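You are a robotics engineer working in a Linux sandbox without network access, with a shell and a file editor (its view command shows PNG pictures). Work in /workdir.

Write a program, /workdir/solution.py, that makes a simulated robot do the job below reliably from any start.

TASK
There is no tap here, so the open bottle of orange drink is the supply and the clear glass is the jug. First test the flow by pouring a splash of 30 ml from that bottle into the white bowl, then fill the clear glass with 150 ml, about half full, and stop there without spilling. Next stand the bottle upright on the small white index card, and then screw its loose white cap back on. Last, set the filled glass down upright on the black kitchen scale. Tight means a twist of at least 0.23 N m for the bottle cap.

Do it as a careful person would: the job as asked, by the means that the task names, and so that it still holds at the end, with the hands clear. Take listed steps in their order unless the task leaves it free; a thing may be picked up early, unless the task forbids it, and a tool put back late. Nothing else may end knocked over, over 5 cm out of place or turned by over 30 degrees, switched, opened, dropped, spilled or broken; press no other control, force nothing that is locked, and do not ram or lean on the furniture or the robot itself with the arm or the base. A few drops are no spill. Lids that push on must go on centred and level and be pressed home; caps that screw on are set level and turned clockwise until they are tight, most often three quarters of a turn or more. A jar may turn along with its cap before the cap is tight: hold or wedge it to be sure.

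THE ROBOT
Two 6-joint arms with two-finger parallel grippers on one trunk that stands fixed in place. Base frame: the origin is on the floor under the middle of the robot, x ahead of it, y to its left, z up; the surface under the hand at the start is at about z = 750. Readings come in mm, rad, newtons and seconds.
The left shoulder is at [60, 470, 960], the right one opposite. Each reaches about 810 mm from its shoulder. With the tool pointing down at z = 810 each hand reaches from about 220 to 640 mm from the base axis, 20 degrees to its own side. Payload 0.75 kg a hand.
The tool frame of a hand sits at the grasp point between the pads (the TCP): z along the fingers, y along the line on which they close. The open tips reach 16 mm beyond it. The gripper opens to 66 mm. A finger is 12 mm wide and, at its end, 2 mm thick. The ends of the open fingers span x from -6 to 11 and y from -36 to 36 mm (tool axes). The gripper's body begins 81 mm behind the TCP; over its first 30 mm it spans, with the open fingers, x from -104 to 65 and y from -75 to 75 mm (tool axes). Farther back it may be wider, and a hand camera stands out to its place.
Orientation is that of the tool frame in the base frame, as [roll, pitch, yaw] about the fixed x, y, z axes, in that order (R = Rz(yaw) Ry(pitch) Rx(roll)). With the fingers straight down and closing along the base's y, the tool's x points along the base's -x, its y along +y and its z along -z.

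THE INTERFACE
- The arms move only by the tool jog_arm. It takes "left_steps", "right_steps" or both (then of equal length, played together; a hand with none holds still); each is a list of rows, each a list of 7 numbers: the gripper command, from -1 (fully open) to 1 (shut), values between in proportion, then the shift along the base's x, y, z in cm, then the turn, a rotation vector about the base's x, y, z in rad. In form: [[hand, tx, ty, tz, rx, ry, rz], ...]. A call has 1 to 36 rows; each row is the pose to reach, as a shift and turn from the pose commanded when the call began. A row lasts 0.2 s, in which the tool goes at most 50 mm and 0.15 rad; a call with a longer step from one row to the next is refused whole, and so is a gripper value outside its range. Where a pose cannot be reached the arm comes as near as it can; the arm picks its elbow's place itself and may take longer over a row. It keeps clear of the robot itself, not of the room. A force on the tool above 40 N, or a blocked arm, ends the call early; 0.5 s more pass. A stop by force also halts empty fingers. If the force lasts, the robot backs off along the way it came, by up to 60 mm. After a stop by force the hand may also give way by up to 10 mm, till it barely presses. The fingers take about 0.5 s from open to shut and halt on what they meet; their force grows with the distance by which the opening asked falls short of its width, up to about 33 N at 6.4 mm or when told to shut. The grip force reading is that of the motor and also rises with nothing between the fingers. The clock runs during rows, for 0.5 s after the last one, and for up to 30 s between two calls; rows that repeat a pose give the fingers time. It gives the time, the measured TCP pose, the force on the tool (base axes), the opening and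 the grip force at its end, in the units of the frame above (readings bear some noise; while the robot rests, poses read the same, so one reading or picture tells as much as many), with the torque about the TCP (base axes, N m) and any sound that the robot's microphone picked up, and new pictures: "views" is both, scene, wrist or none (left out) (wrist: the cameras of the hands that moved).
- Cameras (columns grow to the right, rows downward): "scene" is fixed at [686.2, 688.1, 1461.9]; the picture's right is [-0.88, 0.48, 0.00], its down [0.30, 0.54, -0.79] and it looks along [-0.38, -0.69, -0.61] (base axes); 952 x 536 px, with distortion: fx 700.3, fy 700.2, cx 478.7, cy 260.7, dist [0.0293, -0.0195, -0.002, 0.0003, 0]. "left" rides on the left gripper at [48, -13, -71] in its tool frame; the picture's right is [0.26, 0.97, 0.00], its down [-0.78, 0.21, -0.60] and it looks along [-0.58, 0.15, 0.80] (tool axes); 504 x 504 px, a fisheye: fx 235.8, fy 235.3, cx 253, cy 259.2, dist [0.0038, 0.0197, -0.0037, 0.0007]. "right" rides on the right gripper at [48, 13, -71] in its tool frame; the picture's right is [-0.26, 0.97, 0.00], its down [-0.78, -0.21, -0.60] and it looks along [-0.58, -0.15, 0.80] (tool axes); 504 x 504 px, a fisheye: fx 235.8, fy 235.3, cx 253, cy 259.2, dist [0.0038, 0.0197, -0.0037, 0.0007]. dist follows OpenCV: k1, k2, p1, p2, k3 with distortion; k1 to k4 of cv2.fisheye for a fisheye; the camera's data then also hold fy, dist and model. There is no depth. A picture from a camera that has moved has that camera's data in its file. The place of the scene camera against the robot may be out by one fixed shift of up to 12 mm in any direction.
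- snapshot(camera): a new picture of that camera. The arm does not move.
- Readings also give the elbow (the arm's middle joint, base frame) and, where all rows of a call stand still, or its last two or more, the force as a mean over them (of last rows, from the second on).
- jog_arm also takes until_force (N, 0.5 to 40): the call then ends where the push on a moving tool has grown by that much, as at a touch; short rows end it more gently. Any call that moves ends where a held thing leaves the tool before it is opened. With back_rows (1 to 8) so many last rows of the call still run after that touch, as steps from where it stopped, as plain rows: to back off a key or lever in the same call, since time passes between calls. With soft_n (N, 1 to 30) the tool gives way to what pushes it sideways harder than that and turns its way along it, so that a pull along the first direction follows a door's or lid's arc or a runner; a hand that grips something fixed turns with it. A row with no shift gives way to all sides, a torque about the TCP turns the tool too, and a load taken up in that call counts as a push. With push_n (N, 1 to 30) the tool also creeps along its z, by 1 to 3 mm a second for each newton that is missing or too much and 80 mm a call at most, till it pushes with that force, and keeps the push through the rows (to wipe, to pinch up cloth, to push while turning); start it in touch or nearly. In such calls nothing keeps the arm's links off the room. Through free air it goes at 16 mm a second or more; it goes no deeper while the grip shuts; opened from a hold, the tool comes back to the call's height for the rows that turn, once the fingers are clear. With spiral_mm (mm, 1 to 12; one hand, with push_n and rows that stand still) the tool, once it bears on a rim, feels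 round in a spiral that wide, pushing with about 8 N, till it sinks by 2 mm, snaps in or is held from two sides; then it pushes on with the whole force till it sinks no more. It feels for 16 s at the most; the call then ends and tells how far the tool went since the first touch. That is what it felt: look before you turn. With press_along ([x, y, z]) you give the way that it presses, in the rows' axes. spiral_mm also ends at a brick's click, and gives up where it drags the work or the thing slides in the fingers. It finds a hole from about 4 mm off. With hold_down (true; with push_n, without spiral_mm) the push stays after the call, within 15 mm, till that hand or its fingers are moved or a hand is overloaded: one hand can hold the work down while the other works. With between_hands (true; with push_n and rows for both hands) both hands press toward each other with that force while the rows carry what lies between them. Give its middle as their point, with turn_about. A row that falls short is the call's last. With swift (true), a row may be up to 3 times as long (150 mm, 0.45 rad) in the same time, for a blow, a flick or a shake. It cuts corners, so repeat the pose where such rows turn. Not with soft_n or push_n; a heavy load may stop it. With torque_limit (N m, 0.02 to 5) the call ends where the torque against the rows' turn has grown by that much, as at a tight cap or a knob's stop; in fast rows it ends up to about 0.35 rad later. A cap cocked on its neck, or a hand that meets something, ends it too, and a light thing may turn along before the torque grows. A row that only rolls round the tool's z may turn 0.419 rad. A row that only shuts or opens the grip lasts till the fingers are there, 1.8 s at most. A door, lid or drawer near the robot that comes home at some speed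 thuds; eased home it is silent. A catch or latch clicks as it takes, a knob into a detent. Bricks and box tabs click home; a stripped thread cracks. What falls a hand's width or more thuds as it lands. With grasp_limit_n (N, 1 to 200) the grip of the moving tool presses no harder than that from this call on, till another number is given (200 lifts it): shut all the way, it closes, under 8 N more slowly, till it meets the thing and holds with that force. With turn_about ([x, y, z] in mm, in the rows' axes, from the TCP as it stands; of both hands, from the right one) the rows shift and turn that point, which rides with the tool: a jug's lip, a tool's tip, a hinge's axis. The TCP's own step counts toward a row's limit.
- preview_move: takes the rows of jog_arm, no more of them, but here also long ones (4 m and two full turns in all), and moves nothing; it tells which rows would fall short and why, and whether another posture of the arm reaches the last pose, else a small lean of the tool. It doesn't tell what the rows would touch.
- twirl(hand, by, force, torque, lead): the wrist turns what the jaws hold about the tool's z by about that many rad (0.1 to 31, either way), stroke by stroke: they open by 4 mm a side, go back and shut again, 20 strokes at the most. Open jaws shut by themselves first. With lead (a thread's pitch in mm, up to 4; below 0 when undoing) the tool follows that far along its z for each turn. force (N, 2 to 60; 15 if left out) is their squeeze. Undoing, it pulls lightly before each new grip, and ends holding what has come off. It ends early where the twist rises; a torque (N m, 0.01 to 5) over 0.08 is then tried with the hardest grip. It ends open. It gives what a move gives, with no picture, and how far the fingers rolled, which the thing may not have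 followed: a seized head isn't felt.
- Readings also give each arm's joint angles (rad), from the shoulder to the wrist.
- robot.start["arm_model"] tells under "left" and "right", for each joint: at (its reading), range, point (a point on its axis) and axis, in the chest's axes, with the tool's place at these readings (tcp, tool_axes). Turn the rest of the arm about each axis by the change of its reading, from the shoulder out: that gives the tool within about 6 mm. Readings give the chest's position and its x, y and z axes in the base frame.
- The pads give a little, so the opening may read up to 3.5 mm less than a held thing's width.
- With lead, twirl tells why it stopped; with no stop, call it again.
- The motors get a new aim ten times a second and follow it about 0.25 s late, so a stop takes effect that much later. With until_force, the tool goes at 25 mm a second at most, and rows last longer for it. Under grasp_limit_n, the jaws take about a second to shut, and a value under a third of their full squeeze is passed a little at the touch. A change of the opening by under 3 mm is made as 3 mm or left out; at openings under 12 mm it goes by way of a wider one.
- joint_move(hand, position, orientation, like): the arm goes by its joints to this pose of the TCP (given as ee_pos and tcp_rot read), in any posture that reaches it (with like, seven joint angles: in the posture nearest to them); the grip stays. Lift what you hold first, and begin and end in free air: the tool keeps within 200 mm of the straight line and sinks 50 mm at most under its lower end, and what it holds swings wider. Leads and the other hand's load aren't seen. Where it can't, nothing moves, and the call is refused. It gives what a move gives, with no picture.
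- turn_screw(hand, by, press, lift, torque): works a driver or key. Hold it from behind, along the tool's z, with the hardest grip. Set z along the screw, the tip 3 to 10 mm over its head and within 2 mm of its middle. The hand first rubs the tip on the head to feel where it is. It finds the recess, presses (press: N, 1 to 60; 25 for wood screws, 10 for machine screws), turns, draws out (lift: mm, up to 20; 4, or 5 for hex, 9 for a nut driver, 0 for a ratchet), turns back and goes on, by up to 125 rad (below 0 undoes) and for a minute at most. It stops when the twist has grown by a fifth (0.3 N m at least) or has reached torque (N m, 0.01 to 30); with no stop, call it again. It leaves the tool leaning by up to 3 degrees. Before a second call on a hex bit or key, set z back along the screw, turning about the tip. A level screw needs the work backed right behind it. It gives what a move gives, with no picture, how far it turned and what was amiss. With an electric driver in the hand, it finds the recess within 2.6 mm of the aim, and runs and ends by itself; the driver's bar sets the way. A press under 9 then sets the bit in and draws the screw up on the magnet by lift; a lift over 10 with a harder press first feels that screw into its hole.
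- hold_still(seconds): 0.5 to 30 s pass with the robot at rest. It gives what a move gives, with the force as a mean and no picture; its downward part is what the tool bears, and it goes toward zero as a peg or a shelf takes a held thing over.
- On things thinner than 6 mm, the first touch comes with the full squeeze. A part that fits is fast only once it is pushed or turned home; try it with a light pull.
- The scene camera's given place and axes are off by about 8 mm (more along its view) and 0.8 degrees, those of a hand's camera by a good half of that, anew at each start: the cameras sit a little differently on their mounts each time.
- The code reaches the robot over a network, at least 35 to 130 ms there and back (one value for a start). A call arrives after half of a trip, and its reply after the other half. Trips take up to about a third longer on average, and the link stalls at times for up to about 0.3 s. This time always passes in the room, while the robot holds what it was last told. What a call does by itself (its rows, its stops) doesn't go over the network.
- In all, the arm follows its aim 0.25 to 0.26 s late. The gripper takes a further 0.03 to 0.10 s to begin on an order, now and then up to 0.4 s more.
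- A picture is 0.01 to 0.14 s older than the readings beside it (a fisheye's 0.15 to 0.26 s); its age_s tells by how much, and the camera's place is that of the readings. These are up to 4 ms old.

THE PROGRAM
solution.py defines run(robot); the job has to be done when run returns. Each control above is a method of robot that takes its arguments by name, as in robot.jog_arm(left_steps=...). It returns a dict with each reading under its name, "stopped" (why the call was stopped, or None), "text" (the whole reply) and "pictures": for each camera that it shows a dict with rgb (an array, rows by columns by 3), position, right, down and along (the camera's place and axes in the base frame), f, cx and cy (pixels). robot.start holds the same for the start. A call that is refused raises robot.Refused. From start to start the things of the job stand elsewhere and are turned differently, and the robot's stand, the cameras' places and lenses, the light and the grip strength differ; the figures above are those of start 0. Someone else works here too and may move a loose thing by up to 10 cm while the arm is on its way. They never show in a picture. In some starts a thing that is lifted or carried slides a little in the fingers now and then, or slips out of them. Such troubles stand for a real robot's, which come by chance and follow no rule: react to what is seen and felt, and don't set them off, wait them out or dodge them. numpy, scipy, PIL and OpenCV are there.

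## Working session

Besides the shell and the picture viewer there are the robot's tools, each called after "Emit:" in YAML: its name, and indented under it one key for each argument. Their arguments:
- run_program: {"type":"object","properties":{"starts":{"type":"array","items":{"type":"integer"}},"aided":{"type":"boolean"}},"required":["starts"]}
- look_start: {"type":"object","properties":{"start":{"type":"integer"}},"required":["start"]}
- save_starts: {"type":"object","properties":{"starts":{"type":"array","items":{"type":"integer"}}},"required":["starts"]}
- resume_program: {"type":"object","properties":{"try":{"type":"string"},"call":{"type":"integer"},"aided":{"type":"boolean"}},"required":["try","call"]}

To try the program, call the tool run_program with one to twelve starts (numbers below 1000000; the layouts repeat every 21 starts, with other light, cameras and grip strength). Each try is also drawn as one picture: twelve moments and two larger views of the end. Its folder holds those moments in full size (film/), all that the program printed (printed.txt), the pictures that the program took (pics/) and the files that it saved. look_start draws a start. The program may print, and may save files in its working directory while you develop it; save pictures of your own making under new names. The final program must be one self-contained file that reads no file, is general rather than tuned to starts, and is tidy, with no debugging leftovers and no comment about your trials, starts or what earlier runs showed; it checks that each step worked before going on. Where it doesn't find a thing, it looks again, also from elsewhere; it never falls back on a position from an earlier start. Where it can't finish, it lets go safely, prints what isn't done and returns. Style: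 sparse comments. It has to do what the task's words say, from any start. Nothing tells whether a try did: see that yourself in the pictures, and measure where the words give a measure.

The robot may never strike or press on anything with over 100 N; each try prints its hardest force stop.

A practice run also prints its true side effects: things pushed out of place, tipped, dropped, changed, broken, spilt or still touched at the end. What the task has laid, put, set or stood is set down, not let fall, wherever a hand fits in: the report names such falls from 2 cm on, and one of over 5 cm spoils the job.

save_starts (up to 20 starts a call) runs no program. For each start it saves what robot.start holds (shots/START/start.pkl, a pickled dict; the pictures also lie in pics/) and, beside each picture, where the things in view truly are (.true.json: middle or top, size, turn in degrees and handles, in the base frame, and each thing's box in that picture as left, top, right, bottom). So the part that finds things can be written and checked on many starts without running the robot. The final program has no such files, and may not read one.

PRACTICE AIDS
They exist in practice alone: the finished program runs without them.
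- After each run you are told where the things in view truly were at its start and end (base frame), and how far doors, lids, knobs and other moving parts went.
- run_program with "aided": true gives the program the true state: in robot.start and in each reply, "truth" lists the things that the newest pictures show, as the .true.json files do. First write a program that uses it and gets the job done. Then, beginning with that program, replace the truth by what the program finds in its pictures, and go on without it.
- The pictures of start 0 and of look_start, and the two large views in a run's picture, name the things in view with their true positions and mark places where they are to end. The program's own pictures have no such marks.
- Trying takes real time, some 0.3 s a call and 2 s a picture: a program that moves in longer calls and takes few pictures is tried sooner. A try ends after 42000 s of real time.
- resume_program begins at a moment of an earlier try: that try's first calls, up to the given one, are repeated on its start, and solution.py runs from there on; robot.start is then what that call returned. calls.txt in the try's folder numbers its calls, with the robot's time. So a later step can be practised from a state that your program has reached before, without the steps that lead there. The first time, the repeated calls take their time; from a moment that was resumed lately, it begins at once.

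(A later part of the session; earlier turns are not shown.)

```bash
cd /workdir; ls; wc -l src/* dev/*.py; cat src/a_arm.py
```

```text
dev
old
pics
runs
shots
solution.py
src
start0
tmp
view
   400 src/a_arm.py
   315 src/b_vision.py
    65 src/c_pour.py
   442 src/d_job.py
     5 dev/build.py
    36 dev/cam.py
    17 dev/crop.py
    15 dev/e1.py
    11 dev/e2.py
    17 dev/e3.py
    21 dev/e4.py
    15 dev/e5.py
    38 dev/e6.py
    66 dev/e7.py
    54 dev/e8.py
    51 dev/f1.py
    21 dev/f2.py
    15 dev/f3.py
    36 dev/f4.py
    74 dev/fake.py
    25 dev/fitk.py
    33 dev/harness.py
    18 dev/lay.py
   196 dev/lib0.py
    50 dev/log.py
    10 dev/mont.py
    50 dev/off.py
    19 dev/plot.py
    14 dev/sheet.py
     5 dev/short.py
     6 dev/t1.py
    24 dev/t10.py
    64 dev/t11.py
    21 dev/t12.py
    10 dev/t13.py
    28 dev/t14.py
     9 dev/t15.py
    16 dev/t16.py
     9 dev/t17.py
    13 dev/t18.py
    14 dev/t19.py
     7 dev/t2.py
    12 dev/t20.py
    22 dev/t21.py
    14 dev/t22.py
     7 dev/t23.py
     7 dev/t24.py
     6 dev/t3.py
     9 dev/t4.py
    21 dev/t5.py
     9 dev/t6.py
    18 dev/t7.py
    22 dev/t8.py
    20 dev/t9.py
    14 dev/tab.py
     8 dev/trace.py
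     9 dev/trace2.py
  2553 total
"""Pour 30 ml into the bowl and 150 ml into the glass, cap the bottle on the card, set the glass on the scale.

Lengths are in mm and angles in rad, in the base frame, unless a name says otherwise.
"""
import re
from collections import namedtuple

import cv2
import numpy as np
from scipy.ndimage import map_coordinates
from scipy.spatial.transform import Rotation

TABLE = 750.0
UP = np.array([0.0, 0.0, 1.0])


class Trouble(Exception):
    """A step did not work and could not be mended."""


class Lost(Trouble):
    """A held thing has left the fingers."""


class Slid(Trouble):
    """A held thing has slid so far that it has to be gripped anew."""


def rot(vector):
    return Rotation.from_rotvec(np.array(vector, float)).as_matrix()


def rotvec(matrix):
    return Rotation.from_matrix(matrix).as_rotvec()


def rot_y(angle):
    return rot([0, angle, 0])


def rot_z(angle):
    return rot([0, 0, angle])


def tilt_to(up):
    return Rotation.align_vectors([up], [UP])[0].as_matrix()


def heading(angle):
    return np.array([np.cos(angle), np.sin(angle), 0.0])


def at(xy, z):
    return np.array([xy[0], xy[1], z], float)


def span(a, b):
    return float(np.hypot(a[0] - b[0], a[1] - b[1]))


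def tool(yaw, pitch, roll=0.0):
    """Fingers along yaw, pitched below the horizontal; the camera is below at roll 0 and on top at roll pi."""
    z = heading(yaw) * np.cos(pitch) - UP * np.sin(pitch)
    y = heading(yaw + np.pi / 2)
    return np.stack([np.cross(y, z), y, z], 1) @ rot_z(roll)


def ease(count):
    u = np.arange(1, count + 1) / count
    return 0.6 * u + 0.4 * u * u * (3 - 2 * u)


class Arm:
    """Moves one arm along joint paths, commanding ahead of each joint's sag and friction."""

    UPPER, KINK, FORE, HAND = np.hypot(60, 300), np.arctan2(60, 300), 300.0, 199.7
    LOW = np.array([-3.0, -1.8, 0.3, -3.0, 0.06, -2.9])
    HIGH = np.array([3.0, 1.215, 3.05, 3.0, 2.17, 2.9])
    STIFFNESS = np.array([145e3, 220e3])
    EASY_REACH = 545.0
    CLEAR = TABLE + 235
    PARKED = np.array([0.1, 0.1, 1.3, 0.0, 1.7, 0.0])
    BALLS = np.array([[x, 0, -96] for x in (-84, -50, 0, 45)] + [[48, 0, -87], [0, 0, -150], [0, 0, -200]]
                     + [[3, s * y, z] for y, z in ((30, -96), (56, -96), (44, -50), (38, -22), (34, 4)) for s in (-1, 1)])
    RADII = np.array([22.0] * 13 + [15.0] * 2 + [9.0] * 2)

    def __init__(self, bot, name):
        self.bot, self.name = bot, name
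        self.side = 1.0 if name == 'right' else -1.0
        start = bot.state
        self.shoulder = np.array(start['chest position']) + start['arm_model'][name]['point'][1]
        self.sag = np.array([0.0, 0.025, 0.006, 0.0, 0.003, 0.0])
        self.friction = np.array([0.003, 0.021, 0.008, 0.003, 0.006, 0.003])
        self.aim, self.aim_known = self.q, False
        self.grip = -1.0
        self.load = 0.0
        self.held_width = None

    def read(self, what):
        return np.array(self.bot.state[f'{self.name}_{what}'], float)

    @property
    def q(self):
        return np.delete(self.read('joint angles'), 2)

    @property
    def p(self):
        return self.forward(self.q)[0]

    @property
    def R(self):
        return self.forward(self.q)[1]

    @property
    def opening(self):
        return float(self.read('grip_width'))

    def forward(self, q):
        base = rot_z(self.side * q[0])
        fore = base @ rot_y(q[1] + q[2])
        elbow = self.shoulder + base @ rot_y(q[1]) @ [60, 0, 300]
        R = fore @ rot_z(self.side * q[3]) @ rot_y(q[4]) @ rot_z(self.side * q[5])
        return elbow + fore[:, 2] * self.FORE + R[:, 2] * self.HAND, R, elbow

    def inverse(self, p, R):
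        w = p - R[:, 2] * self.HAND - self.shoulder
        cos = np.clip((w @ w - self.UPPER ** 2 - self.FORE ** 2) / (2 * self.UPPER * self.FORE), -1, 1)
        bend = np.arccos(cos)
        lift = np.arctan2(np.hypot(w[0], w[1]), w[2]) - np.arctan2(self.FORE * np.sin(bend), self.UPPER + self.FORE * cos)
        return self.with_wrist([self.side * np.arctan2(w[1], w[0]), lift - self.KINK, bend + self.KINK], R)

    def with_wrist(self, q, R):
        M = (rot_z(self.side * q[0]) @ rot_y(q[1] + q[2])).T @ R
        wrist = [self.side * np.arctan2(M[1, 2], M[0, 2]), np.arccos(np.clip(M[2, 2], -1, 1)),
                 self.side * np.arctan2(M[2, 1], -M[2, 0])]
        return np.r_[q[:3], wrist]

    def bearing(self, p):
        return float(np.arctan2(p[1] - self.shoulder[1], p[0] - self.shoulder[0]))

    def reach(self, p, R):
        return float(np.linalg.norm(p - R[:, 2] * self.HAND - self.shoulder))

    def can(self, p, R, reach=EASY_REACH):
        q = self.inverse(p, R)
        return self.reach(p, R) <= reach and bool(np.all(q > self.LOW) and np.all(q < self.HIGH))

    def lowest(self, p, R):
        return ((p + self.BALLS @ R.T)[:, 2] - self.RADII).min()

    def room(self, p, R, place, radius, top):
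        """The gap between the hand and an upright cylinder."""
        balls = p + self.BALLS @ R.T
        aside = np.hypot(balls[:, 0] - place[0], balls[:, 1] - place[1]) - radius
        return float((np.hypot(np.maximum(aside, 0), np.maximum(balls[:, 2] - top, 0)) - self.RADII).min())

    def room_to(self, p, R, other_p, other_R):
        """The gap between the two hands in these poses."""
        mine, theirs = p + self.BALLS @ R.T, other_p + self.BALLS @ other_R.T
        return float((np.linalg.norm(mine[:, None] - theirs, axis=2) - self.RADII[:, None] - self.RADII).min())

    def yielding(self, q, force):
        """How far the joints give way to a downward force on the tool."""
        p, _, elbow = self.forward(q)
        levers = np.array([span(p, self.shoulder), span(p, self.shoulder) - span(elbow, self.shoulder)])
        return np.r_[0, force * levers / self.STIFFNESS, 0, 0, 0]

    def take_over(self):
        """Make the commanded pose a known one."""
        p, R, _ = self.forward(self.q - self.sag)
        self.bot.call('joint_move', hand=self.name, position=p.tolist(),
                      orientation=Rotation.from_matrix(R).as_euler('xyz').tolist(), like=self.read('joint angles').tolist())
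        self.aim, self.aim_known = self.inverse(p, R), True

    def send(self, aims, **options):
        """Command these joint angles, a row each; gives the reason for a stop, or None."""
        rows, last = [], self.aim
        for aim in aims:
            (a, A, _), (b, B, _) = self.forward(last), self.forward(aim)
            count = int(max(np.linalg.norm(b - a) / 46, np.linalg.norm(rotvec(B @ A.T)) / 0.135)) + 1
            rows += [last + (aim - last) * (i + 1) / count for i in range(count)]
            last = aim
        for first in range(0, len(rows), 36):
            p0, R0, _ = self.forward(self.aim)
            poses = [self.forward(q) for q in rows[first:first + 36]]
            steps = [[self.grip, *((p - p0) / 10).tolist(), *rotvec(R @ R0.T).tolist()] for p, R, _ in poses]
            reply = self.bot.call('jog_arm', **{f'{self.name}_steps': steps}, **options)
            stopped = reply['stopped']
            short = reply.get(f'{self.name} hand out of reach, approached as far as the arm can') or ''
            done = int(re.findall(r'row (\d+)', short)[-1]) if 'would meet' in short else len(steps)
            self.aim = self.q if stopped else rows[first + done - 1]
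            self.aim_known &= not stopped
            self.check_hold(stopped or '')
            if stopped or done < len(steps):
                return stopped or short
        return None

    def check_hold(self, stopped):
        if self.held_width is None:
            return
        if 'held thing left' in stopped or self.opening < self.held_width - 10:
            raise Lost(f'the {self.name} hand lost what it held')
        if self.opening < self.held_width - 1.8:
            self.held_width = self.opening
            raise Slid(f'what the {self.name} hand holds has slid')

    def follow(self, path, press=0.0, learn=True, lean=0, rest=1, **options):
        """Follow joint angles. press: newtons downward; lean: the way that shoulder and elbow both push."""
        start, way = self.q, np.zeros(6)
        passed, aims = start.copy(), []
        for q in path:
            moved = np.abs(q - passed) > 0.0012
            way[moved], passed[moved] = np.sign(q - passed)[moved], q[moved]
            if lean:
                way[1:3] = lean
            if press:
                way[1], way[2] = 1, way[2] or 1
            aim = q - self.sag - self.yielding(q, self.load - press) + way * self.friction
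            aims.append(np.where(way == 0, self.aim, aim))
        stopped = self.send(aims + aims[-1:] * rest, **options)
        if learn and not stopped and not press:
            error = self.q - path[-1]
            valid = (way != 0) & ((np.abs(self.q - start) > 0.001) | (error * way < 0)) & (np.abs(error) < 0.04)
            self.sag += 0.55 * error * valid
            self.friction = np.maximum(self.friction - 0.25 * error * way * valid, 0.001)
        return stopped

    def straight(self, p, R, step, turn, about):
        p0, R0, _ = self.forward(self.q)
        w = rotvec(R @ R0.T)
        a, b = p0 + R0 @ about, p + R @ about
        path = []
        for u in ease(int(max(np.linalg.norm(b - a) / step, np.linalg.norm(w) / turn)) + 1):
            Ru = rot(w * u) @ R0
            path.append(self.inverse(a + (b - a) * u - Ru @ about, Ru))
        if np.any(path[-1] < self.LOW) or np.any(path[-1] > self.HIGH):
            raise Trouble(f'the {self.name} hand cannot reach {np.round(p).tolist()}')
        return path

    def line(self, p, R=None, step=25.0, turn=0.08, within=4.0, about=(0, 0, 0), **options):
        """A straight move through free air; step and turn are per row of 0.2 s."""
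        R = self.R if R is None else R
        for attempt in range(4):
            stopped = self.follow(self.straight(p, R, step, turn, np.array(about, float)), **options)
            if stopped:
                if attempt >= 2:
                    raise Trouble(f'the {self.name} arm was stopped: {stopped}')
                step, turn = step / 2, turn / 2
            elif np.linalg.norm(self.p - p) < within and np.linalg.norm(rotvec(R @ self.R.T)) < 0.01 * within:
                return
        if np.linalg.norm(self.p - p) > 15:
            raise Trouble(f'the {self.name} arm did not arrive')

    def raised(self, q):
        """These joint angles, with the shoulder turned up until the hand is above everything on the table."""
        q, R = np.array(q, float), self.forward(q)[1]
        for _ in range(4):
            p = self.forward(q)[0]
            missing = self.CLEAR - self.lowest(p, R)
            if missing > 0.5:
                q = self.with_wrist(q - [0, missing / span(p - R[:, 2] * self.HAND, self.shoulder), 0, 0, 0, 0], R)
        return q

    def swing(self, q, step=0.11, shape=np.array, **options):
        """A move by the joints; shape may alter the angles along the way."""
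        for _ in range(3):
            start = self.q
            path = [shape(start + (q - start) * u) for u in ease(int(np.abs(q - start).max() / step) + 1)]
            stopped = self.follow(path, **options)
            if not stopped:
                return
            step /= 2
        raise Trouble(f'the {self.name} arm was stopped: {stopped}')

    def lifted(self, q):
        """Like raised, but the wrist keeps its angles."""
        p, R, _ = self.forward(q)
        missing = max(self.CLEAR - self.lowest(p, R), 0)
        return q - [0, missing / max(span(p, self.shoulder), 150), 0, 0, 0, 0]

    def travel(self, q):
        """Up, over everything and down to these joint angles, with nothing in the hand that could spill."""
        up, over = self.raised(self.q), self.raised(q)
        if np.abs(up - self.q).max() > 0.005:
            self.swing(up, 0.06, lean=-1)
        self.draw_in(self.EASY_REACH)
        if not self.aim_known:
            self.take_over()
        self.swing(over, shape=self.lifted)
        if np.abs(over - q).max() > 0.005:
            self.swing(q, 0.05)

    def park(self):
        self.travel(self.PARKED)

    def stretch(self, p, R):
        """Near full stretch, shoulder and elbow turning against each other read as a large force: go up and over."""
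        def level(q):
            return self.with_wrist(q, R)

        for _ in range(2):
            start, goal = self.q, self.inverse(p, R)
            goal = level(np.minimum(goal, self.HIGH))
            shoulder, elbow = (goal - start)[1:3]
            if shoulder * elbow < 0 and abs(elbow) > 0.02:
                over = level([goal[0], min(start[1], goal[1]), min(start[2], goal[2])])
                self.swing(over, 0.05, level, lean=-1)
                if self.q[1] - over[1] > 0.07:
                    raise Trouble(f'the {self.name} arm does not rise')
                shoulder = 1
            self.swing(goal, 0.04, level, lean=np.sign(shoulder))
            if np.linalg.norm(self.p - self.forward(goal)[0]) < 4:
                return

    def draw_in(self, reach, height=None):
        p, R = at(self.p, height or self.p[2]), self.R
        if self.reach(p, R) > reach + 10:
            wrist = p - R[:, 2] * self.HAND - self.shoulder
            self.stretch(p - at(wrist, 0) * (1 - np.sqrt(reach ** 2 - wrist[2] ** 2) / np.hypot(*wrist[:2])), R)
        elif height:
            self.line(p, step=18)

    def burden(self, q):
        """The shoulder's work, as a distance. Beyond about 590 it can hold the load but not raise it."""
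        p, R, _ = self.forward(q)
        return (p - R[:, 2] * (self.HAND - 98) - self.shoulder) @ heading(self.side * q[0]) + 39 * (self.load - 2.8)

    def pick_up(self, rise):
        """Lift straight up or, far out, by the elbow, which is strong enough at any distance."""
        R, top, path = self.R, self.p[2] + rise, [self.q]
        if self.burden(self.q) < 560:
            return self.line(at(self.p, top), step=6, within=6)
        for row in range(1, 30):
            if self.forward(path[-1])[0][2] < top:
                path.append(self.with_wrist(path[-1] - [0, 0, min(0.005 * row, 0.02), 0, 0, 0], R))
        self.follow(path, learn=False, lean=-1)

    def folded(self, turn, bearing):
        """The joint angles with the hand turned outward by so much and the TCP on this bearing."""
        q = self.with_wrist(self.q, rot_z(-self.side * turn) @ self.R)
        return q + [self.side * (bearing - self.bearing(self.forward(q)[0])), 0, 0, 0, 0, 0]

    def hoist(self, height, room):
        """Raise a load that hangs clear of the table, folding the hand in where the shoulder needs that.

        room(p) tells how free a place on the way is.
        """
        for limit in (572, 545, 520):
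            start = self.bearing(self.p)
            turn = next((turn for turn in np.arange(0, 1.6, 0.1) if self.burden(self.folded(turn, start)) < limit), 1.6)
            if turn:
                ways = [[self.folded(turn * u, start + aside * u) for u in ease(int(turn / 0.07) + 1)]
                        for aside in sorted(np.arange(-0.3, 0.31, 0.05), key=abs)]
                self.follow(max(ways, key=lambda way: sum(room(self.forward(q)[0]) for q in way)), learn=False, lean=-1)
            q, R = self.q, self.R
            self.follow([self.with_wrist(q - [0, rise, 0, 0, 0, 0], R) for rise in (0.01, 0.025, 0.04, 0.05)], learn=False, lean=-1)
            if q[1] - self.q[1] > 0.028:
                self.draw_in(505, height)
                return
        raise Trouble(f'the {self.name} arm cannot raise the load')

    def lower(self, floor, step=4.0):
        """Go down until something bears the hand, at most to this height; gives whether it did."""
        p, R = self.p, self.R
        for z in np.arange(p[2] - step, floor - step, -step):
            stopped = self.follow([self.inverse(at(p, z), R)], learn=False, lean=1)
            if stopped or self.p[2] - z > 7:
                self.relax()
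                return True
        return False

    def relax(self):
        """Stay here, pressing no more than the hand's load does."""
        self.send([self.q - self.sag] * 2)

    def set_opening(self, width, **options):
        self.grip = float(np.clip(1 - width / 33, -1, 1))
        self.send([self.aim] * 4, **options)
        return self.opening

    def release(self, width=66.0):
        self.held_width, self.load = None, 0.0
        self.set_opening(width)


class Bot:
    """The robot's newest readings and its two arms."""

    def __init__(self, robot):
        self.robot = robot
        self.state = dict(robot.start)
        self.left, self.right = Arm(self, 'left'), Arm(self, 'right')

    def call(self, control, **arguments):
        try:
            reply = getattr(self.robot, control)(**arguments)
        except self.robot.Refused as refusal:
            raise Trouble(f'{control} was refused: {refusal}') from refusal
        self.state.update(reply)
        return reply
```

```bash
cd /workdir; cat src/b_vision.py
```

```text
Edge = namedtuple('Edge', 'points tangents layer contrast width')
Shape = namedtuple('Shape', 'name outline size height yaws')
Seen = namedtuple('Seen', 'place up yaw score level')


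def circle(radius, z, count, layer, contrast, width=0.0, arc=np.pi):
    """With a width, a line that is brighter than both sides; without, an area that is brighter than what is round it.

    A negative contrast means darker. The arc reaches so far to either side of -x.
    """
    a = np.pi + arc * ((2 * np.arange(count) + 1) / count - 1)
    return Edge(np.c_[radius * np.cos(a), radius * np.sin(a), 0 * a + z], np.c_[-np.sin(a), np.cos(a), 0 * a], layer, contrast, width)


def strokes(ends, count, layer, contrast):
    """Straight edges, each given by its two ends, with the area on their left."""
    u = (np.arange(count)[:, None] + 0.5) / count
    ends = np.array(ends, float)
    points = [a + (b - a) * u for a, b in ends]
    tangents = [(b - a) / np.linalg.norm(b - a) + 0 * u for a, b in ends]
    return Edge(np.vstack(points), np.vstack(tangents), layer, contrast, 0.0)


def rectangle(x, y, corner, count, layer, contrast):
    a, b = x - corner, y - corner
    ends = [[(x, -b, 0), (x, b, 0)], [(a, y, 0), (-a, y, 0)], [(-x, b, 0), (-x, -b, 0)], [(-a, -y, 0), (a, -y, 0)]]
    return strokes(ends, count, layer, contrast)


def flanks(radius, low, high, away, count, layer, contrast):
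    """The two sides of an upright cylinder, seen from so far along -x."""
    x = -radius * min(radius / away, 0.9)
    y = np.sqrt(radius ** 2 - x ** 2)
    return strokes([[(x, -y, low), (x, -y, high)], [(x, y, high), (x, y, low)]], count, layer, contrast)


def bottle_outline(away):
    """The pale ring on the neck, the label's upper edge, its orange band and the drink near the foot."""
    return [circle(19.4, 0, 40, 'white', 0.08, 4.0), circle(35, -48.5, 12, 'white', -0.15, arc=0.7),
            flanks(35, -99, -87, away, 4, 'drink', 0.12), flanks(35, -175, -150, away, 6, 'drink', 0.12)]


BOTTLE = Shape('bottle', bottle_outline, 30, 187, None)
NECK = Shape('neck', lambda away: bottle_outline(away)[:1], 20, 187, [0])
CAP = Shape('cap', lambda away: [circle(20.0, 0, 36, 'white', 0.18)], 20, 15, [0])
BOWL = Shape('bowl', lambda away: [circle(74.5, 0, 48, 'white', 0.2)], 75, 68, [0])
GLASS = Shape('glass', lambda away: [circle(37.5, 0, 56, 'bright', -0.08, 2.0)], 30, 92, [0])
CARD = Shape('card', lambda away: [rectangle(63.5, 38, 4, 10, 'white', 0.2)], 55, 2, np.arange(20) * np.pi / 20)
SCALE = Shape('scale', lambda away: [rectangle(85, 110, 22, 12, 'bright', -0.2)], 100, 18, np.arange(20) * np.pi / 20)


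class View:
    """One picture of a hand's camera."""

    def __init__(self, picture, centre, axes, tcp=None, hidden=()):
        self.lens, self.centre, self.axes, self.tcp = picture, centre, axes, tcp
        self.rgb = cv2.GaussianBlur(picture['rgb'].astype(np.float32), (0, 0), 0.6)
        red, green, _ = cv2.split(self.rgb)
        self.layers = {'white': self.rgb.min(2) + 8, 'bright': self.rgb.max(2) + 8,
                       'drink': 0.25 + np.clip((red - green) / (red + green + 16), 0.1, 0.6)}
        rows, columns = red.shape
        self.clear = np.zeros((rows, columns), np.uint8)
        cv2.circle(self.clear, (columns // 2, rows // 2), int(0.495 * columns), 1, -1)
        self.clear[[0, -1]] = self.clear[:, [0, -1]] = 0
        for corners in hidden:
            cv2.fillPoly(self.clear, [self.project(corners).round().astype(np.int32)], 0)
        self.clear = cv2.erode(self.clear, np.ones((5, 5), np.uint8))

    def hide(self, place, up, *rings):
        """Leave out what lies behind a round thing, given by the radii and heights of its rings."""
        points = np.vstack([circle(radius, z, 24, None, 0).points for radius, z in rings]) @ tilt_to(up).T + place
        cv2.fillPoly(self.clear, [cv2.convexHull(self.project(points).round().astype(np.int32))], 0)
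        return self

    def project(self, points):
        x, y, z = np.moveaxis((points - self.centre) @ self.axes, -1, 0)
        radius = np.hypot(x, y) + 1e-9
        angle = np.arctan2(radius, z)
        scale = angle * np.polyval([*self.lens['dist'][::-1], 1], np.minimum(angle, 1.4) ** 2) / radius
        return np.stack([self.lens['cx'] + self.lens['f'] * scale * x, self.lens['cy'] + self.lens['fy'] * scale * y], -1)

    def sample(self, layer, pixels):
        flat = pixels.reshape(-1, 2)
        values = map_coordinates(layer, [flat[:, 1], flat[:, 0]], order=int(layer.dtype != np.uint8), mode='nearest')
        return values.reshape(pixels.shape[:-1])

    def trace(self, points, tangents):
        """Pixels of an outline's points, and the directions to its area."""
        pixels = self.project(points)
        along = self.project(points + 0.5 * tangents) - pixels
        return pixels, along[..., ::-1] * [1, -1] / np.linalg.norm(along, axis=-1, keepdims=True)

    def gap(self, edge, distance):
        return 1.3 + 0.62 * edge.width * self.lens['f'] / distance

    def response(self, edge, pixels, inward, gap):
        """1 where the picture shows this edge with its usual contrast."""
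        layer = self.layers[edge.layer]
        inside, outside = self.sample(layer, pixels + gap * inward), self.sample(layer, pixels - gap * inward)
        if not edge.width:
            return (inside - outside) / (inside + outside) / edge.contrast
        middle = sum(self.sample(layer, pixels + k * gap * inward) for k in (-0.3, 0, 0.3)) / 3
        sides = np.stack([(middle - side) / (middle + side) / edge.contrast for side in (inside, outside)])
        return 0.75 * sides.min(0) + 0.25 * sides.max(0)

    def candidates(self, shape, near, radius, count):
        """The likeliest places and turns of a thing that stands on the table."""
        near = at(near, TABLE + shape.height)
        distance = np.linalg.norm(near - self.centre)
        step = max(0.13 * shape.size, 2.2 * distance / self.lens['f'])
        sight = (near - self.centre) / distance
        frame = tilt_to(sight)
        across, depths = np.arange(-radius - 25, radius + 25, step), np.arange(-radius - 25, radius + 25, 0.07 * distance)
        places = near + np.stack(np.meshgrid(across, across, depths), -1).reshape(-1, 3) @ frame.T
        slack = 20 + 0.06 * np.hypot(*(places - self.centre).T[:2])
        places = places[(np.hypot(*(places - near).T[:2]) < radius + 0.04 * distance) & (np.abs(places[:, 2] - near[2]) < slack)]
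        places = places[np.linalg.norm(places - self.centre, axis=1) > 0.5 * distance]
        if not len(places):
            return []
        facing = np.arctan2(*(places - self.centre).T[1::-1])
        edges = shape.outline(span(near, self.centre))
        maps = [self.edge_maps(edge, distance, int(round(0.6 * step * self.lens['f'] / distance))) for edge in edges]
        best, turns = np.zeros(len(places)), np.zeros(len(places))
        for yaw in [facing] if shape.yaws is None else [np.full(1, yaw) for yaw in shape.yaws]:
            spin, total, seen = Rotation.from_euler('z', yaw).as_matrix().transpose(0, 2, 1), 0.0, 0.0
            for edge, stack in zip(edges, maps):
                pixels, inward = self.trace(places[:, None] + edge.points[::2] @ spin, edge.tangents[::2] @ spin)
                u, v = np.moveaxis(np.clip(pixels.round().astype(int), 0, np.array(self.clear.shape[::-1]) - 1), -1, 0)
                sector = np.round(np.arctan2(inward[..., 1], inward[..., 0]) * len(stack) / (2 * np.pi)).astype(int)
                total = total + (stack[sector % len(stack), v, u] * self.clear[v, u]).sum(1)
                seen = seen + (0.4 + 0.6 * self.clear[v, u]).sum(1)
            turns = np.where(total / seen > best, yaw, turns)
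            best = np.maximum(best, total / seen)
        found, pixels = [], self.project(places)
        for _ in range(count):
            i = int(np.argmax(best))
            if best[i] > 0.2:
                found.append((places[i], turns[i]))
            best[np.linalg.norm(pixels - pixels[i], axis=1) < 0.22 * shape.size * self.lens['f'] / distance] = 0
        return found

    def edge_maps(self, edge, distance, slack):
        layer, gap, maps = self.layers[edge.layer], self.gap(edge, distance) + 0.4, []
        for angle in np.arange(16) * np.pi / 8:
            inside, outside = [cv2.warpAffine(layer, np.array([[1, 0, k * np.cos(angle)], [0, 1, k * np.sin(angle)]]),
                                              layer.shape[::-1], borderMode=cv2.BORDER_REPLICATE) for k in (-gap, gap)]
            if edge.width:
                value = np.minimum(*[(layer - side) / (layer + side) / edge.contrast for side in (inside, outside)])
            else:
                value = (inside - outside) / (inside + outside) / edge.contrast
            maps.append(cv2.dilate(np.clip(value, 0, 1), np.ones((2 * slack + 1, 2 * slack + 1), np.uint8)))
        return np.array(maps)

    def settle(self, edges, posed, start, spread, ranges):
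        """Fit the numbers that place some edges; posed(numbers, points) gives the points in the base frame."""
        numbers, spread = np.array(start, float), np.array(spread, float)
        points = np.vstack([edge.points for edge in edges])
        for reach in ranges:
            offsets = np.arange(-reach, reach + 0.01, 0.25)
            targets, normals, strength, visible = [], [], [], []
            for edge in edges:
                here = posed(numbers, edge.points)
                pixels, inward = self.trace(here, posed(numbers, edge.points + edge.tangents) - here)
                gap = self.gap(edge, np.linalg.norm(here - self.centre, axis=1))[:, None, None]
                value = self.response(edge, pixels[:, None] + offsets[:, None] * inward[:, None], inward[:, None], gap)
                pick = np.argmax(value * (1 - 0.3 * (offsets / reach) ** 2), 1)
                targets.append(pixels + offsets[pick, None] * inward)
                normals.append(inward)
                strength.append(np.clip(value[np.arange(len(pick)), pick], 0, 1))
                visible.append(self.sample(self.clear, pixels))
            targets, normals, strength, visible = map(np.concatenate, (targets, normals, strength, visible))

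            def misses(trial):
                return ((self.project(posed(trial, points)) - targets) * normals).sum(1)

            for _ in range(4):
                miss = misses(numbers)
                weight = strength * visible / 0.9 / np.sqrt(1 + (miss / (0.25 * reach + 0.3)) ** 2)
                slopes = np.array([(misses(numbers + 1e-4 * row) - miss) * 1e4 for row in np.diag(spread)]).T
                matrix = np.vstack([slopes * weight[:, None], np.eye(len(spread))])
                numbers -= spread * np.linalg.lstsq(matrix, np.r_[miss * weight, numbers / spread], rcond=None)[0]
        support = strength * visible * (np.abs(misses(numbers)) < 0.8 * ranges[-1])
        return numbers, float(support.sum() / (0.25 + 0.75 * visible).sum())

    def refine(self, shape, place, yaw):
        """Fit a standing thing, allowing for the camera being tilted against its readings."""
        def posed(numbers, points):
            spot = at(place[:2] + numbers[:2], TABLE + shape.height + numbers[2])
            turn = np.arctan2(*(spot - self.centre)[1::-1]) if shape.yaws is None else yaw + numbers[5]
            return self.centre + (points @ rot_z(turn).T + spot - self.centre) @ rot([*numbers[3:5], 0]).T

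        size = shape.size * self.lens['f'] / np.linalg.norm(place - self.centre)
        ranges = [round(max(k * size, least)) for k, least in ((0.16, 4), (0.1, 3), (0.05, 2), (0.03, 2))]
        start = [0, 0, place[2] - TABLE - shape.height, 0, 0, 0]
        free = shape.yaws is not None and len(shape.yaws) > 1
        edges = shape.outline(span(place, self.centre))
        numbers, score = self.settle(edges, posed, start, [300, 300, 8, 0.045, 0.045, 1 if free else 1e-3], ranges)
        found, tilt = posed(numbers, np.zeros((1, 3)))[0], rot([*numbers[3:5], 0])
        distance = np.linalg.norm(found - self.centre)
        odd = (numbers[2] / (18 + 0.04 * distance)) ** 4 + (np.hypot(*numbers[3:5]) / 0.2) ** 4
        odd += (np.linalg.norm(found - place) / (0.4 * distance)) ** 4
        if shape is CAP:
            top = self.sample(self.layers['white'], self.project(posed(numbers, np.vstack([k * edges[0].points for k in (0.2, 0.45, 0.7)]))))
            odd += (top.std() / top.mean() / 0.2) ** 4
        return Seen(found, tilt[:, 2], yaw + numbers[5], score / (1 + odd), self.tcp + tilt.T @ (found - self.tcp))

    def find(self, shape, near, radius):
        fits = [self.refine(shape, *candidate) for candidate in self.candidates(shape, near, radius, 6)]
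        return self.polish(shape, max(fits, key=lambda fit: fit.score), near, radius + 40) if fits else None

    def polish(self, shape, best, near, radius):
        for shift in np.vstack([np.eye(3), -np.eye(3)]) * 0.25 * shape.size:
            fit = self.refine(shape, best.place + shift, best.yaw)
            if fit.score > best.score + 0.02 and span(fit.place, near) < radius:
                best = fit
        return best

    def held(self, shape, place, up, lean):
        """Fit a thing in the hand that is about at this place and leans from up by about lean."""
        ahead = place - self.centre - up * ((place - self.centre) @ up)
        away = np.linalg.norm(ahead)
        frame = np.stack([ahead / away, np.cross(up, ahead / away), up], 1)

        def posed(numbers, points):
            return place + numbers[:3] + points @ (frame @ rot([*numbers[3:], 0])).T

        fits = [self.settle(shape.outline(away), posed, [*shift, 0, 0], [8, 8, 8, lean, lean], [9, 6, 4, 3, 2])
                for shift in np.vstack([np.zeros(3), 5 * frame.T, -5 * frame.T, -10 * up, -15 * up])]
        numbers, score = max(fits, key=lambda fit: fit[1])
        return Seen(place + numbers[:3], frame @ rot([*numbers[3:], 0])[:, 2], 0.0, score, place + numbers[:3])


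class Eye:
    """A hand's camera. It finds its true place on the hand from the outline of the fingers."""

    def __init__(self, arm):
        self.arm = arm
        picture = arm.bot.state['pictures'][arm.name]
        self.place = arm.R.T @ (np.array(picture['position']) - arm.p)
        self.axes = arm.R.T @ np.array([picture['right'], picture['down'], picture['along']], float).T
        self.given = self.place, self.axes
        self.backlit = [picture['rgb']]

    def finger(self, side, top, inner):
        """The corners of a fingertip, and points so far back along its two outer edges."""
        y = self.arm.opening / 2
        upper, lower = np.array([11, side * (y + 1.25), 16]), np.array([1, side * y, 16])
        return (upper + np.outer(top, [0.193, 0.457 * side, -1]), lower + np.outer(inner, [-0.364, 0.1 * side, -1]))

    def calibrate(self, picture):
        self.backlit.append(picture['rgb'])
        view, ends = View({**picture, 'rgb': np.max(self.backlit, 0)}, *self.given), []
        for side in (-1, 1):
            top, inner = self.finger(side, [2, 24], [36, 2, 0])
            ends += [pair[::-side] for pair in (inner[:2], inner[2] + [[2, 0, 0], [8, 0, 0]], top)]
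        edge = strokes(ends, 10, 'bright', -0.25)
        grid = np.arange(-15, 15.1, 1.5)
        shifts = np.stack(np.meshgrid(grid, grid, grid[::2]), -1).reshape(-1, 3)
        pixels, inward = view.trace(edge.points[::2] - shifts[:, None], edge.tangents[::2])
        shift = shifts[np.argmax(np.clip(view.response(edge, pixels, inward, 2.5), 0, 2).mean(1))]
        numbers, score = view.settle([edge], lambda k, points: view.centre + (points - k[:3] - view.centre) @ rot(k[3:]),
                                     [*shift, 0, 0, 0], [6, 6, 6, 0.005, 0.005, 0.005], [5, 3, 2])
        if score > 0.7:
            self.place, self.axes = view.centre + numbers[:3], rot(numbers[3:]) @ view.axes
        return score

    def view(self, picture):
        arm = self.arm
        if len(self.backlit) < 4 and arm.opening > 64:
            self.calibrate(picture)
        p, R, hidden = arm.p, arm.R, []
        for side in (-1, 1):
            top, inner = self.finger(side, np.linspace(80, 0, 9), np.linspace(0, 95, 9))
            hidden.append(p + np.vstack([top, inner, [-10, 150 * side, -80]]) @ R.T)
        return View(picture, p + R @ self.place, R @ self.axes, p, hidden)

    def look(self):
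        return self.view(self.arm.bot.call('snapshot', camera=self.arm.name)['pictures'][self.arm.name])


class Hold:
    """How a round thing sits in a hand: the middle of its top ring and its axis, in the tool's frame."""

    def __init__(self, eye, shape, place, up):
        arm = self.arm = eye.arm
        self.eye, self.shape, self.origin = eye, shape, (arm.p, arm.R)
        self.point, self.axis = arm.R.T @ (place - arm.p), arm.R.T @ up
        self.seen = self.inspect()
        self.first, self.up = self.point, arm.R @ self.axis

    @property
    def place(self):
        return self.arm.p + self.arm.R @ self.point

    @property
    def slide(self):
        return float((self.first - self.point) @ self.axis)

    def inspect(self, view=None):
        arm = self.arm
        seen = (view or self.eye.look()).held(self.shape, self.place, arm.R @ self.axis, 0.08 if self.shape is BOTTLE else 0.03)
        if seen.score > 0.42:
            self.point, self.axis = arm.R.T @ (seen.place - arm.p), arm.R.T @ seen.up
        return seen.score > 0.42

    def view(self, *rings):
        """A new picture without the held thing, whose shape is given as for View.hide."""
        view = self.eye.look()
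        self.seen = self.inspect(view)
        return view.hide(self.place, self.arm.R @ self.axis, *rings)

    def upright(self, R):
        """The orientation near this one in which the thing is as upright as it stood."""
        turn = rotvec(R @ self.origin[1].T)[2]
        return Rotation.align_vectors([rot_z(turn) @ self.up], [R @ self.axis])[0].as_matrix() @ R
```

```bash
cd /workdir; cat src/c_pour.py; cat dev/f4.py dev/harness.py dev/log.py
```

```text
class Spout:
    """The mouth of the bottle in the left hand, over a vessel. The bottle tilts to the hand's right."""

    LOOK, READY = 0.95, 1.17
    ASIDE, SHORT = 90.0, 8.0
    BOTTLE_RINGS = (22, 0), (36, -44), (36, -187)

    def __init__(self, hold, shape, place):
        self.hold, self.arm, self.shape = hold, hold.arm, shape
        self.place, self.up, self.least_rise = place, UP, 150.0
        for turn in np.arange(0.5, 1.4, 0.1):
            self.yaw = self.arm.bearing(place) + turn
            if self.arm.reach(*self.pose(1.45)) > 255:
                break

    @property
    def tilt(self):
        return float(np.arccos(self.arm.R @ self.hold.axis @ self.up))

    def pose(self, tilt, short=SHORT):
        """The mouth is so far short of the vessel's middle, and high enough for the bottle's foot to clear everything."""
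        hold, axis = self.hold, heading(self.yaw + 0.17)
        level = tool(self.yaw, 0.06, np.pi)
        R = tilt_to(self.up) @ rot(axis * tilt) @ tilt_to(level @ hold.axis).T @ level
        rise = max(95 + 204 * np.cos(tilt) + 35.5 * np.sin(tilt) + 0.22 * (short - self.SHORT), self.least_rise)
        mouth = self.place + short * np.cross(UP, axis) + (rise - self.shape.height) * UP
        return mouth - R @ (hold.point + 17 * hold.axis), R

    def sweep(self, tilt, shorts=(SHORT, SHORT), step=0.06):
        start, (first, last) = self.tilt, shorts
        count = int(max(abs(tilt - start) / step, abs(last - first) / 14)) + 1
        path = [self.arm.inverse(*self.pose(start + (tilt - start) * u, first + (last - first) * u)) for u in ease(count)]
        stopped = self.arm.follow(path)
        if stopped:
            raise Trouble(f'the left arm was stopped: {stopped}')

    def locate(self, radius):
        view = self.hold.view(*self.BOTTLE_RINGS)
        seen = view.find(self.shape, self.place, radius)
        if not seen or seen.score < 0.5:
            return False
        self.place, self.up = seen.level, seen.up
        return True

    def arrive(self):
        """Come to the side of the vessel, from which it can be seen."""
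        self.arm.line(*self.pose(min(self.tilt, self.LOOK), self.ASIDE), step=22, turn=0.06, within=8)
        self.sweep(self.LOOK, (self.ASIDE, self.ASIDE))
        return self.locate(130)

    def aim(self):
        self.sweep(self.READY - 0.08, (self.ASIDE, self.SHORT))
        self.sweep(self.READY)
        for _ in range(4):
            if not self.locate(25):
                return False
            p, R = self.pose(self.READY)
            if span(p, self.arm.p) < 4:
                break
            self.arm.line(p, R, step=8, turn=0.03, within=3)
        return True

    def leave(self):
        self.sweep(min(self.tilt, self.READY))
        self.sweep(self.LOOK, (self.SHORT, self.ASIDE))
def attempt(name, fn):
    try: fn(); return True
    except Trouble: log('FAILED', name, traceback.format_exc()[-500:])
def mouth(j, vessel):
    t = TRUTH[NAMES['bottle']]; log('  MOUTH', vessel, 'tilt', t['tilt'], 'read', np.degrees(j.sp.tilt), 'centre-vessel', true('bottle') - true(vessel), 'foot_top', t['foot_top_z'], 'axis', j.left.R @ j.hold.axis * 100)
def weigh(j):
    L, Rr, hold = j.left, j.right, j.hold; TAG[0] = 'weigh'; S = true('scale')
    R = hold.upright(j.side_on(L, at(S, 950))[1]); L.line(at(S - R @ hold.point, j.CARRY), R)
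    yaw = Rr.bearing(S) + 0.35; Rr.travel(Rr.inverse(at(S - heading(yaw) * 170, 930), tool(yaw, 0.8)))
    z = hold.origin[0][2] + 18 + hold.slide; L.held_width = None; L.line(at(L.p, z + 14), step=14); L.lower(z - 35); load = L.load; L.release(46)
    L.send([L.aim] * 5); shot(j.bot, 'right', 'WEIGH'); shot(j.bot, 'scene', 'WEIGH'); TAG[0] = 'weigh'
    view = hold.eye.look(); seen = view.held(BOTTLE, hold.place, L.R @ hold.axis, 0.08)
    L.line(seen.place + UP * 1.5 - 9 * L.R[:, 2], step=6, within=2)
    L.set_opening(0); hold.point = np.array([-2., 0, 9]); L.held_width, L.load = 34.8, load; L.pick_up(42); L.line(at(L.p, j.CARRY), step=15); hold.inspect(); Rr.park()
def go(robot):
    j = Job(robot); L, Rr = j.left, j.right
    L.take_over(); Rr.take_over(); Rr.park()
    j.survey([BOTTLE, BOWL, GLASS], [L, Rr]); log(told(*NAMES))
    def use():
        j.hoist_bottle(); weigh(j)
        for shape in (BOWL, GLASS):
            TAG[0] = 'pour'; sp = j.sp = Spout(j.hold, shape, j.place[shape.name]); log('ARRIVE', shape.name, sp.arrive())
            if shape is GLASS:
                TAG[0] = 'watch'; j.watch_glass(sp); show(Rr, 'watching', 'glass'); shot(j.bot, 'right', 'W0'); TAG[0] = 'pour'
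            log('AIM', sp.aim()); mouth(j, shape.name); shot(j.bot, 'scene', 'aimed')
            if shape is GLASS: shot(j.bot, 'right', 'W1')
            TAG[0] = 'pour'; sp.leave()
        Rr.park(); sp.sweep(0, (90, 90)); j.return_bottle(); show(L, 'back', 'bottle', 'glass')
    j.carry(L, j.take_bottle, use); L.park()
    j.survey([CARD, CAP], [Rr, L])
    j.stand_bottle(); log('STOOD', told('bottle', 'card'), 'spot', j.spot_on_card() - j.place['card'], 'miss', true('bottle') - true('card') - j.spot_on_card() + j.place['card'], 'L', span(true('bottle'), L.shoulder), 'to_left', j.to_left)
    WATCH[:] = ['bottle', 'cap']
    j.cap_bottle(); log('CAPPED', told('bottle', 'cap', 'card'))
    WATCH[:] = ['glass']
    j.survey([SCALE], [L, Rr]); j.weigh_glass(); log('WEIGHED', told('glass', 'scale')); L.park()
def run(robot): watched(go, robot, 25)


# ---- dev harness
import builtins, pickle, signal, time, traceback
_LOG = open('log.txt', 'w'); CALLS = []; TRUTH = {}; T0 = time.time(); TAG = ['']
def log(*a): builtins.print(*[np.round(x, 1) if isinstance(x, np.ndarray) else round(x, 2) if isinstance(x, float) else x for x in a], file=_LOG, flush=True)
def _truth(r):
    for t in r.get('truth') or []:
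        if t['centre'][0] < 720 or t['name'] not in ('sports drink bottle', 'bottle cap'): TRUTH[t['name']] = t
_call = Bot.call
def _logged(self, control, **a):
    r = _call(self, control, **a); _truth(r)
    e = {k: v for k, v in self.state.items() if k not in ('pictures', 'text', 'arm_model', 'truth')}
    e.update(control=control, wall=time.time() - T0, tag=TAG[0], truth={k: dict(v) for k, v in TRUTH.items()}, aim={x.name: x.aim.copy() for x in (self.left, self.right)},
             args={k: v for k, v in a.items() if 'steps' not in k}, stopped=r.get('stopped'),
             pictures={c: {k: (cv2.imencode('.png', v)[1] if k == 'rgb' else v) for k, v in p.items()} for c, p in (r.get('pictures') or {}).items()})
    pickle.dump(e, _DUMP); _DUMP.flush()
    if r.get('stopped'): log('STOP', self.state['t'], TAG[0], r['stopped'][:110])
    return r
_DUMP = open('calls.pkl', 'wb'); Bot.call = _logged
NAMES = dict(bottle='sports drink bottle', cap='bottle cap', card='index card', bowl='cereal bowl', glass='tumbler', scale='kitchen scale')
def true(n): return np.array(TRUTH[NAMES[n]]['centre'], float)
def told(*ns): return ' '.join(f"{n}{[int(v) for v in t['centre']]}y{t['yaw']:.0f}t{t.get('tilt')}".replace(' ', '') for n in ns for t in [TRUTH.get(NAMES[n])] if t)
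def show(arm, tag, *ns): log(tag, arm.bot.state['t'], arm.name[0], arm.p, 'F', np.round(arm.read('ft_force')).astype(int).tolist(), 'Tz', float(arm.read('wrist_torque') @ arm.R[:, 2]), 'g', arm.opening, told(*ns))
def shot(bot, cam, tag): TAG[0] = tag; r = bot.call('snapshot', camera=cam); TAG[0] = ''; return r
class Watchdog(BaseException): pass
def _alarm(*a): raise Watchdog()
def watched(fn, robot, minutes):
    pickle.dump({k: v for k, v in robot.start.items()}, open('start.pkl', 'wb'))
    signal.signal(signal.SIGALRM, _alarm); signal.alarm(int(minutes * 60)); _truth(robot.start)
    try: fn(robot)
    except BaseException: log(traceback.format_exc()[-900:]); builtins.print('ended by exception')
    log('real minutes', (time.time() - T0) / 60)

def _wrap(cls, name):
    f = getattr(cls, name)
    def g(self, *a, **k):
        old = TAG[0]; TAG[0] = name
        try: return f(self, *a, **k)
        finally: TAG[0] = old
    setattr(cls, name, g)
for _n in ('survey', 'take_bottle', 'hoist_bottle', 'put_back', 'stand_bottle', 'onto_card', 'take_cap', 'hold_bottle', 'seat_cap', 'tighten_cap', 'take_glass', 'onto_scale', 'weigh_glass', 'pour', 'aim_pour'):
    if hasattr(Job, _n): _wrap(Job, _n)
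_find = View.find
def _lfind(self, shape, near, radius):
    s = _find(self, shape, near, radius)
    log('  find', TAG[0], shape.name, *(['none'] if s is None else [s.score, s.level, 'up', np.degrees(s.up[:2]), 'd', span(s.level, near)]))
    return s
View.find = _lfind
_held = View.held
def _lheld(self, shape, place, up, lean):
    s = _held(self, shape, place, up, lean); R = self.R
    log('  held', TAG[0], shape.name, s.score, 'at', R.T @ (s.place - self.tcp), 'axis', np.degrees(R.T @ s.up))
    return s
View.held = _lheld
_view = Eye.view
def _lview(self, picture):
    v = _view(self, picture); v.R = self.arm.R; return v
Eye.view = _lview
for _n in ('set_opening', 'lower', 'stretch', 'hoist', 'pick_up'):
    def _mk(name, f):
        def g(self, *a, **k):
            r = f(self, *a, **k); show(self, f'{name}{[round(float(x)) for x in a if isinstance(x, (int, float))]} {r if name == "lower" else ""}', *WATCH); return r
        return g
    setattr(Arm, _n, _mk(_n, getattr(Arm, _n)))
WATCH = ['bottle']

_on = Job.over_neck
def _lon(self, R):
    z = _on(self, R); log('  ring z', z, 'cap z', self.hold.place[2], 'true', true('cap') - true('bottle') - [0, 0, 77.5]); return z
Job.over_neck = _lon
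_oc = Job.on_card
def _loc(self, view):
    s = _oc(self, view); log('  on_card', s, self.place['bottle'] - self.place['card'], 'true', true('bottle') - true('card')); return s
Job.on_card = _loc
_send = Arm.send
def _lsend(self, aims, **o):
    R0 = self.R; r = _send(self, aims, **o)
    if 'spiral_mm' in o: log('  spiral', self.bot.state['text'][-400:].replace('\n', ' | '))
    if 'torque_limit' in o: show(self, f'stroke {-rotvec(self.R @ R0.T)[2]:.2f} Tv {self.read("wrist_torque")[2]}', 'bottle', 'cap', 'card')
    if r and 'would meet' in r: log('SHORT', TAG[0], r)
    return r
Arm.send = _lsend
```

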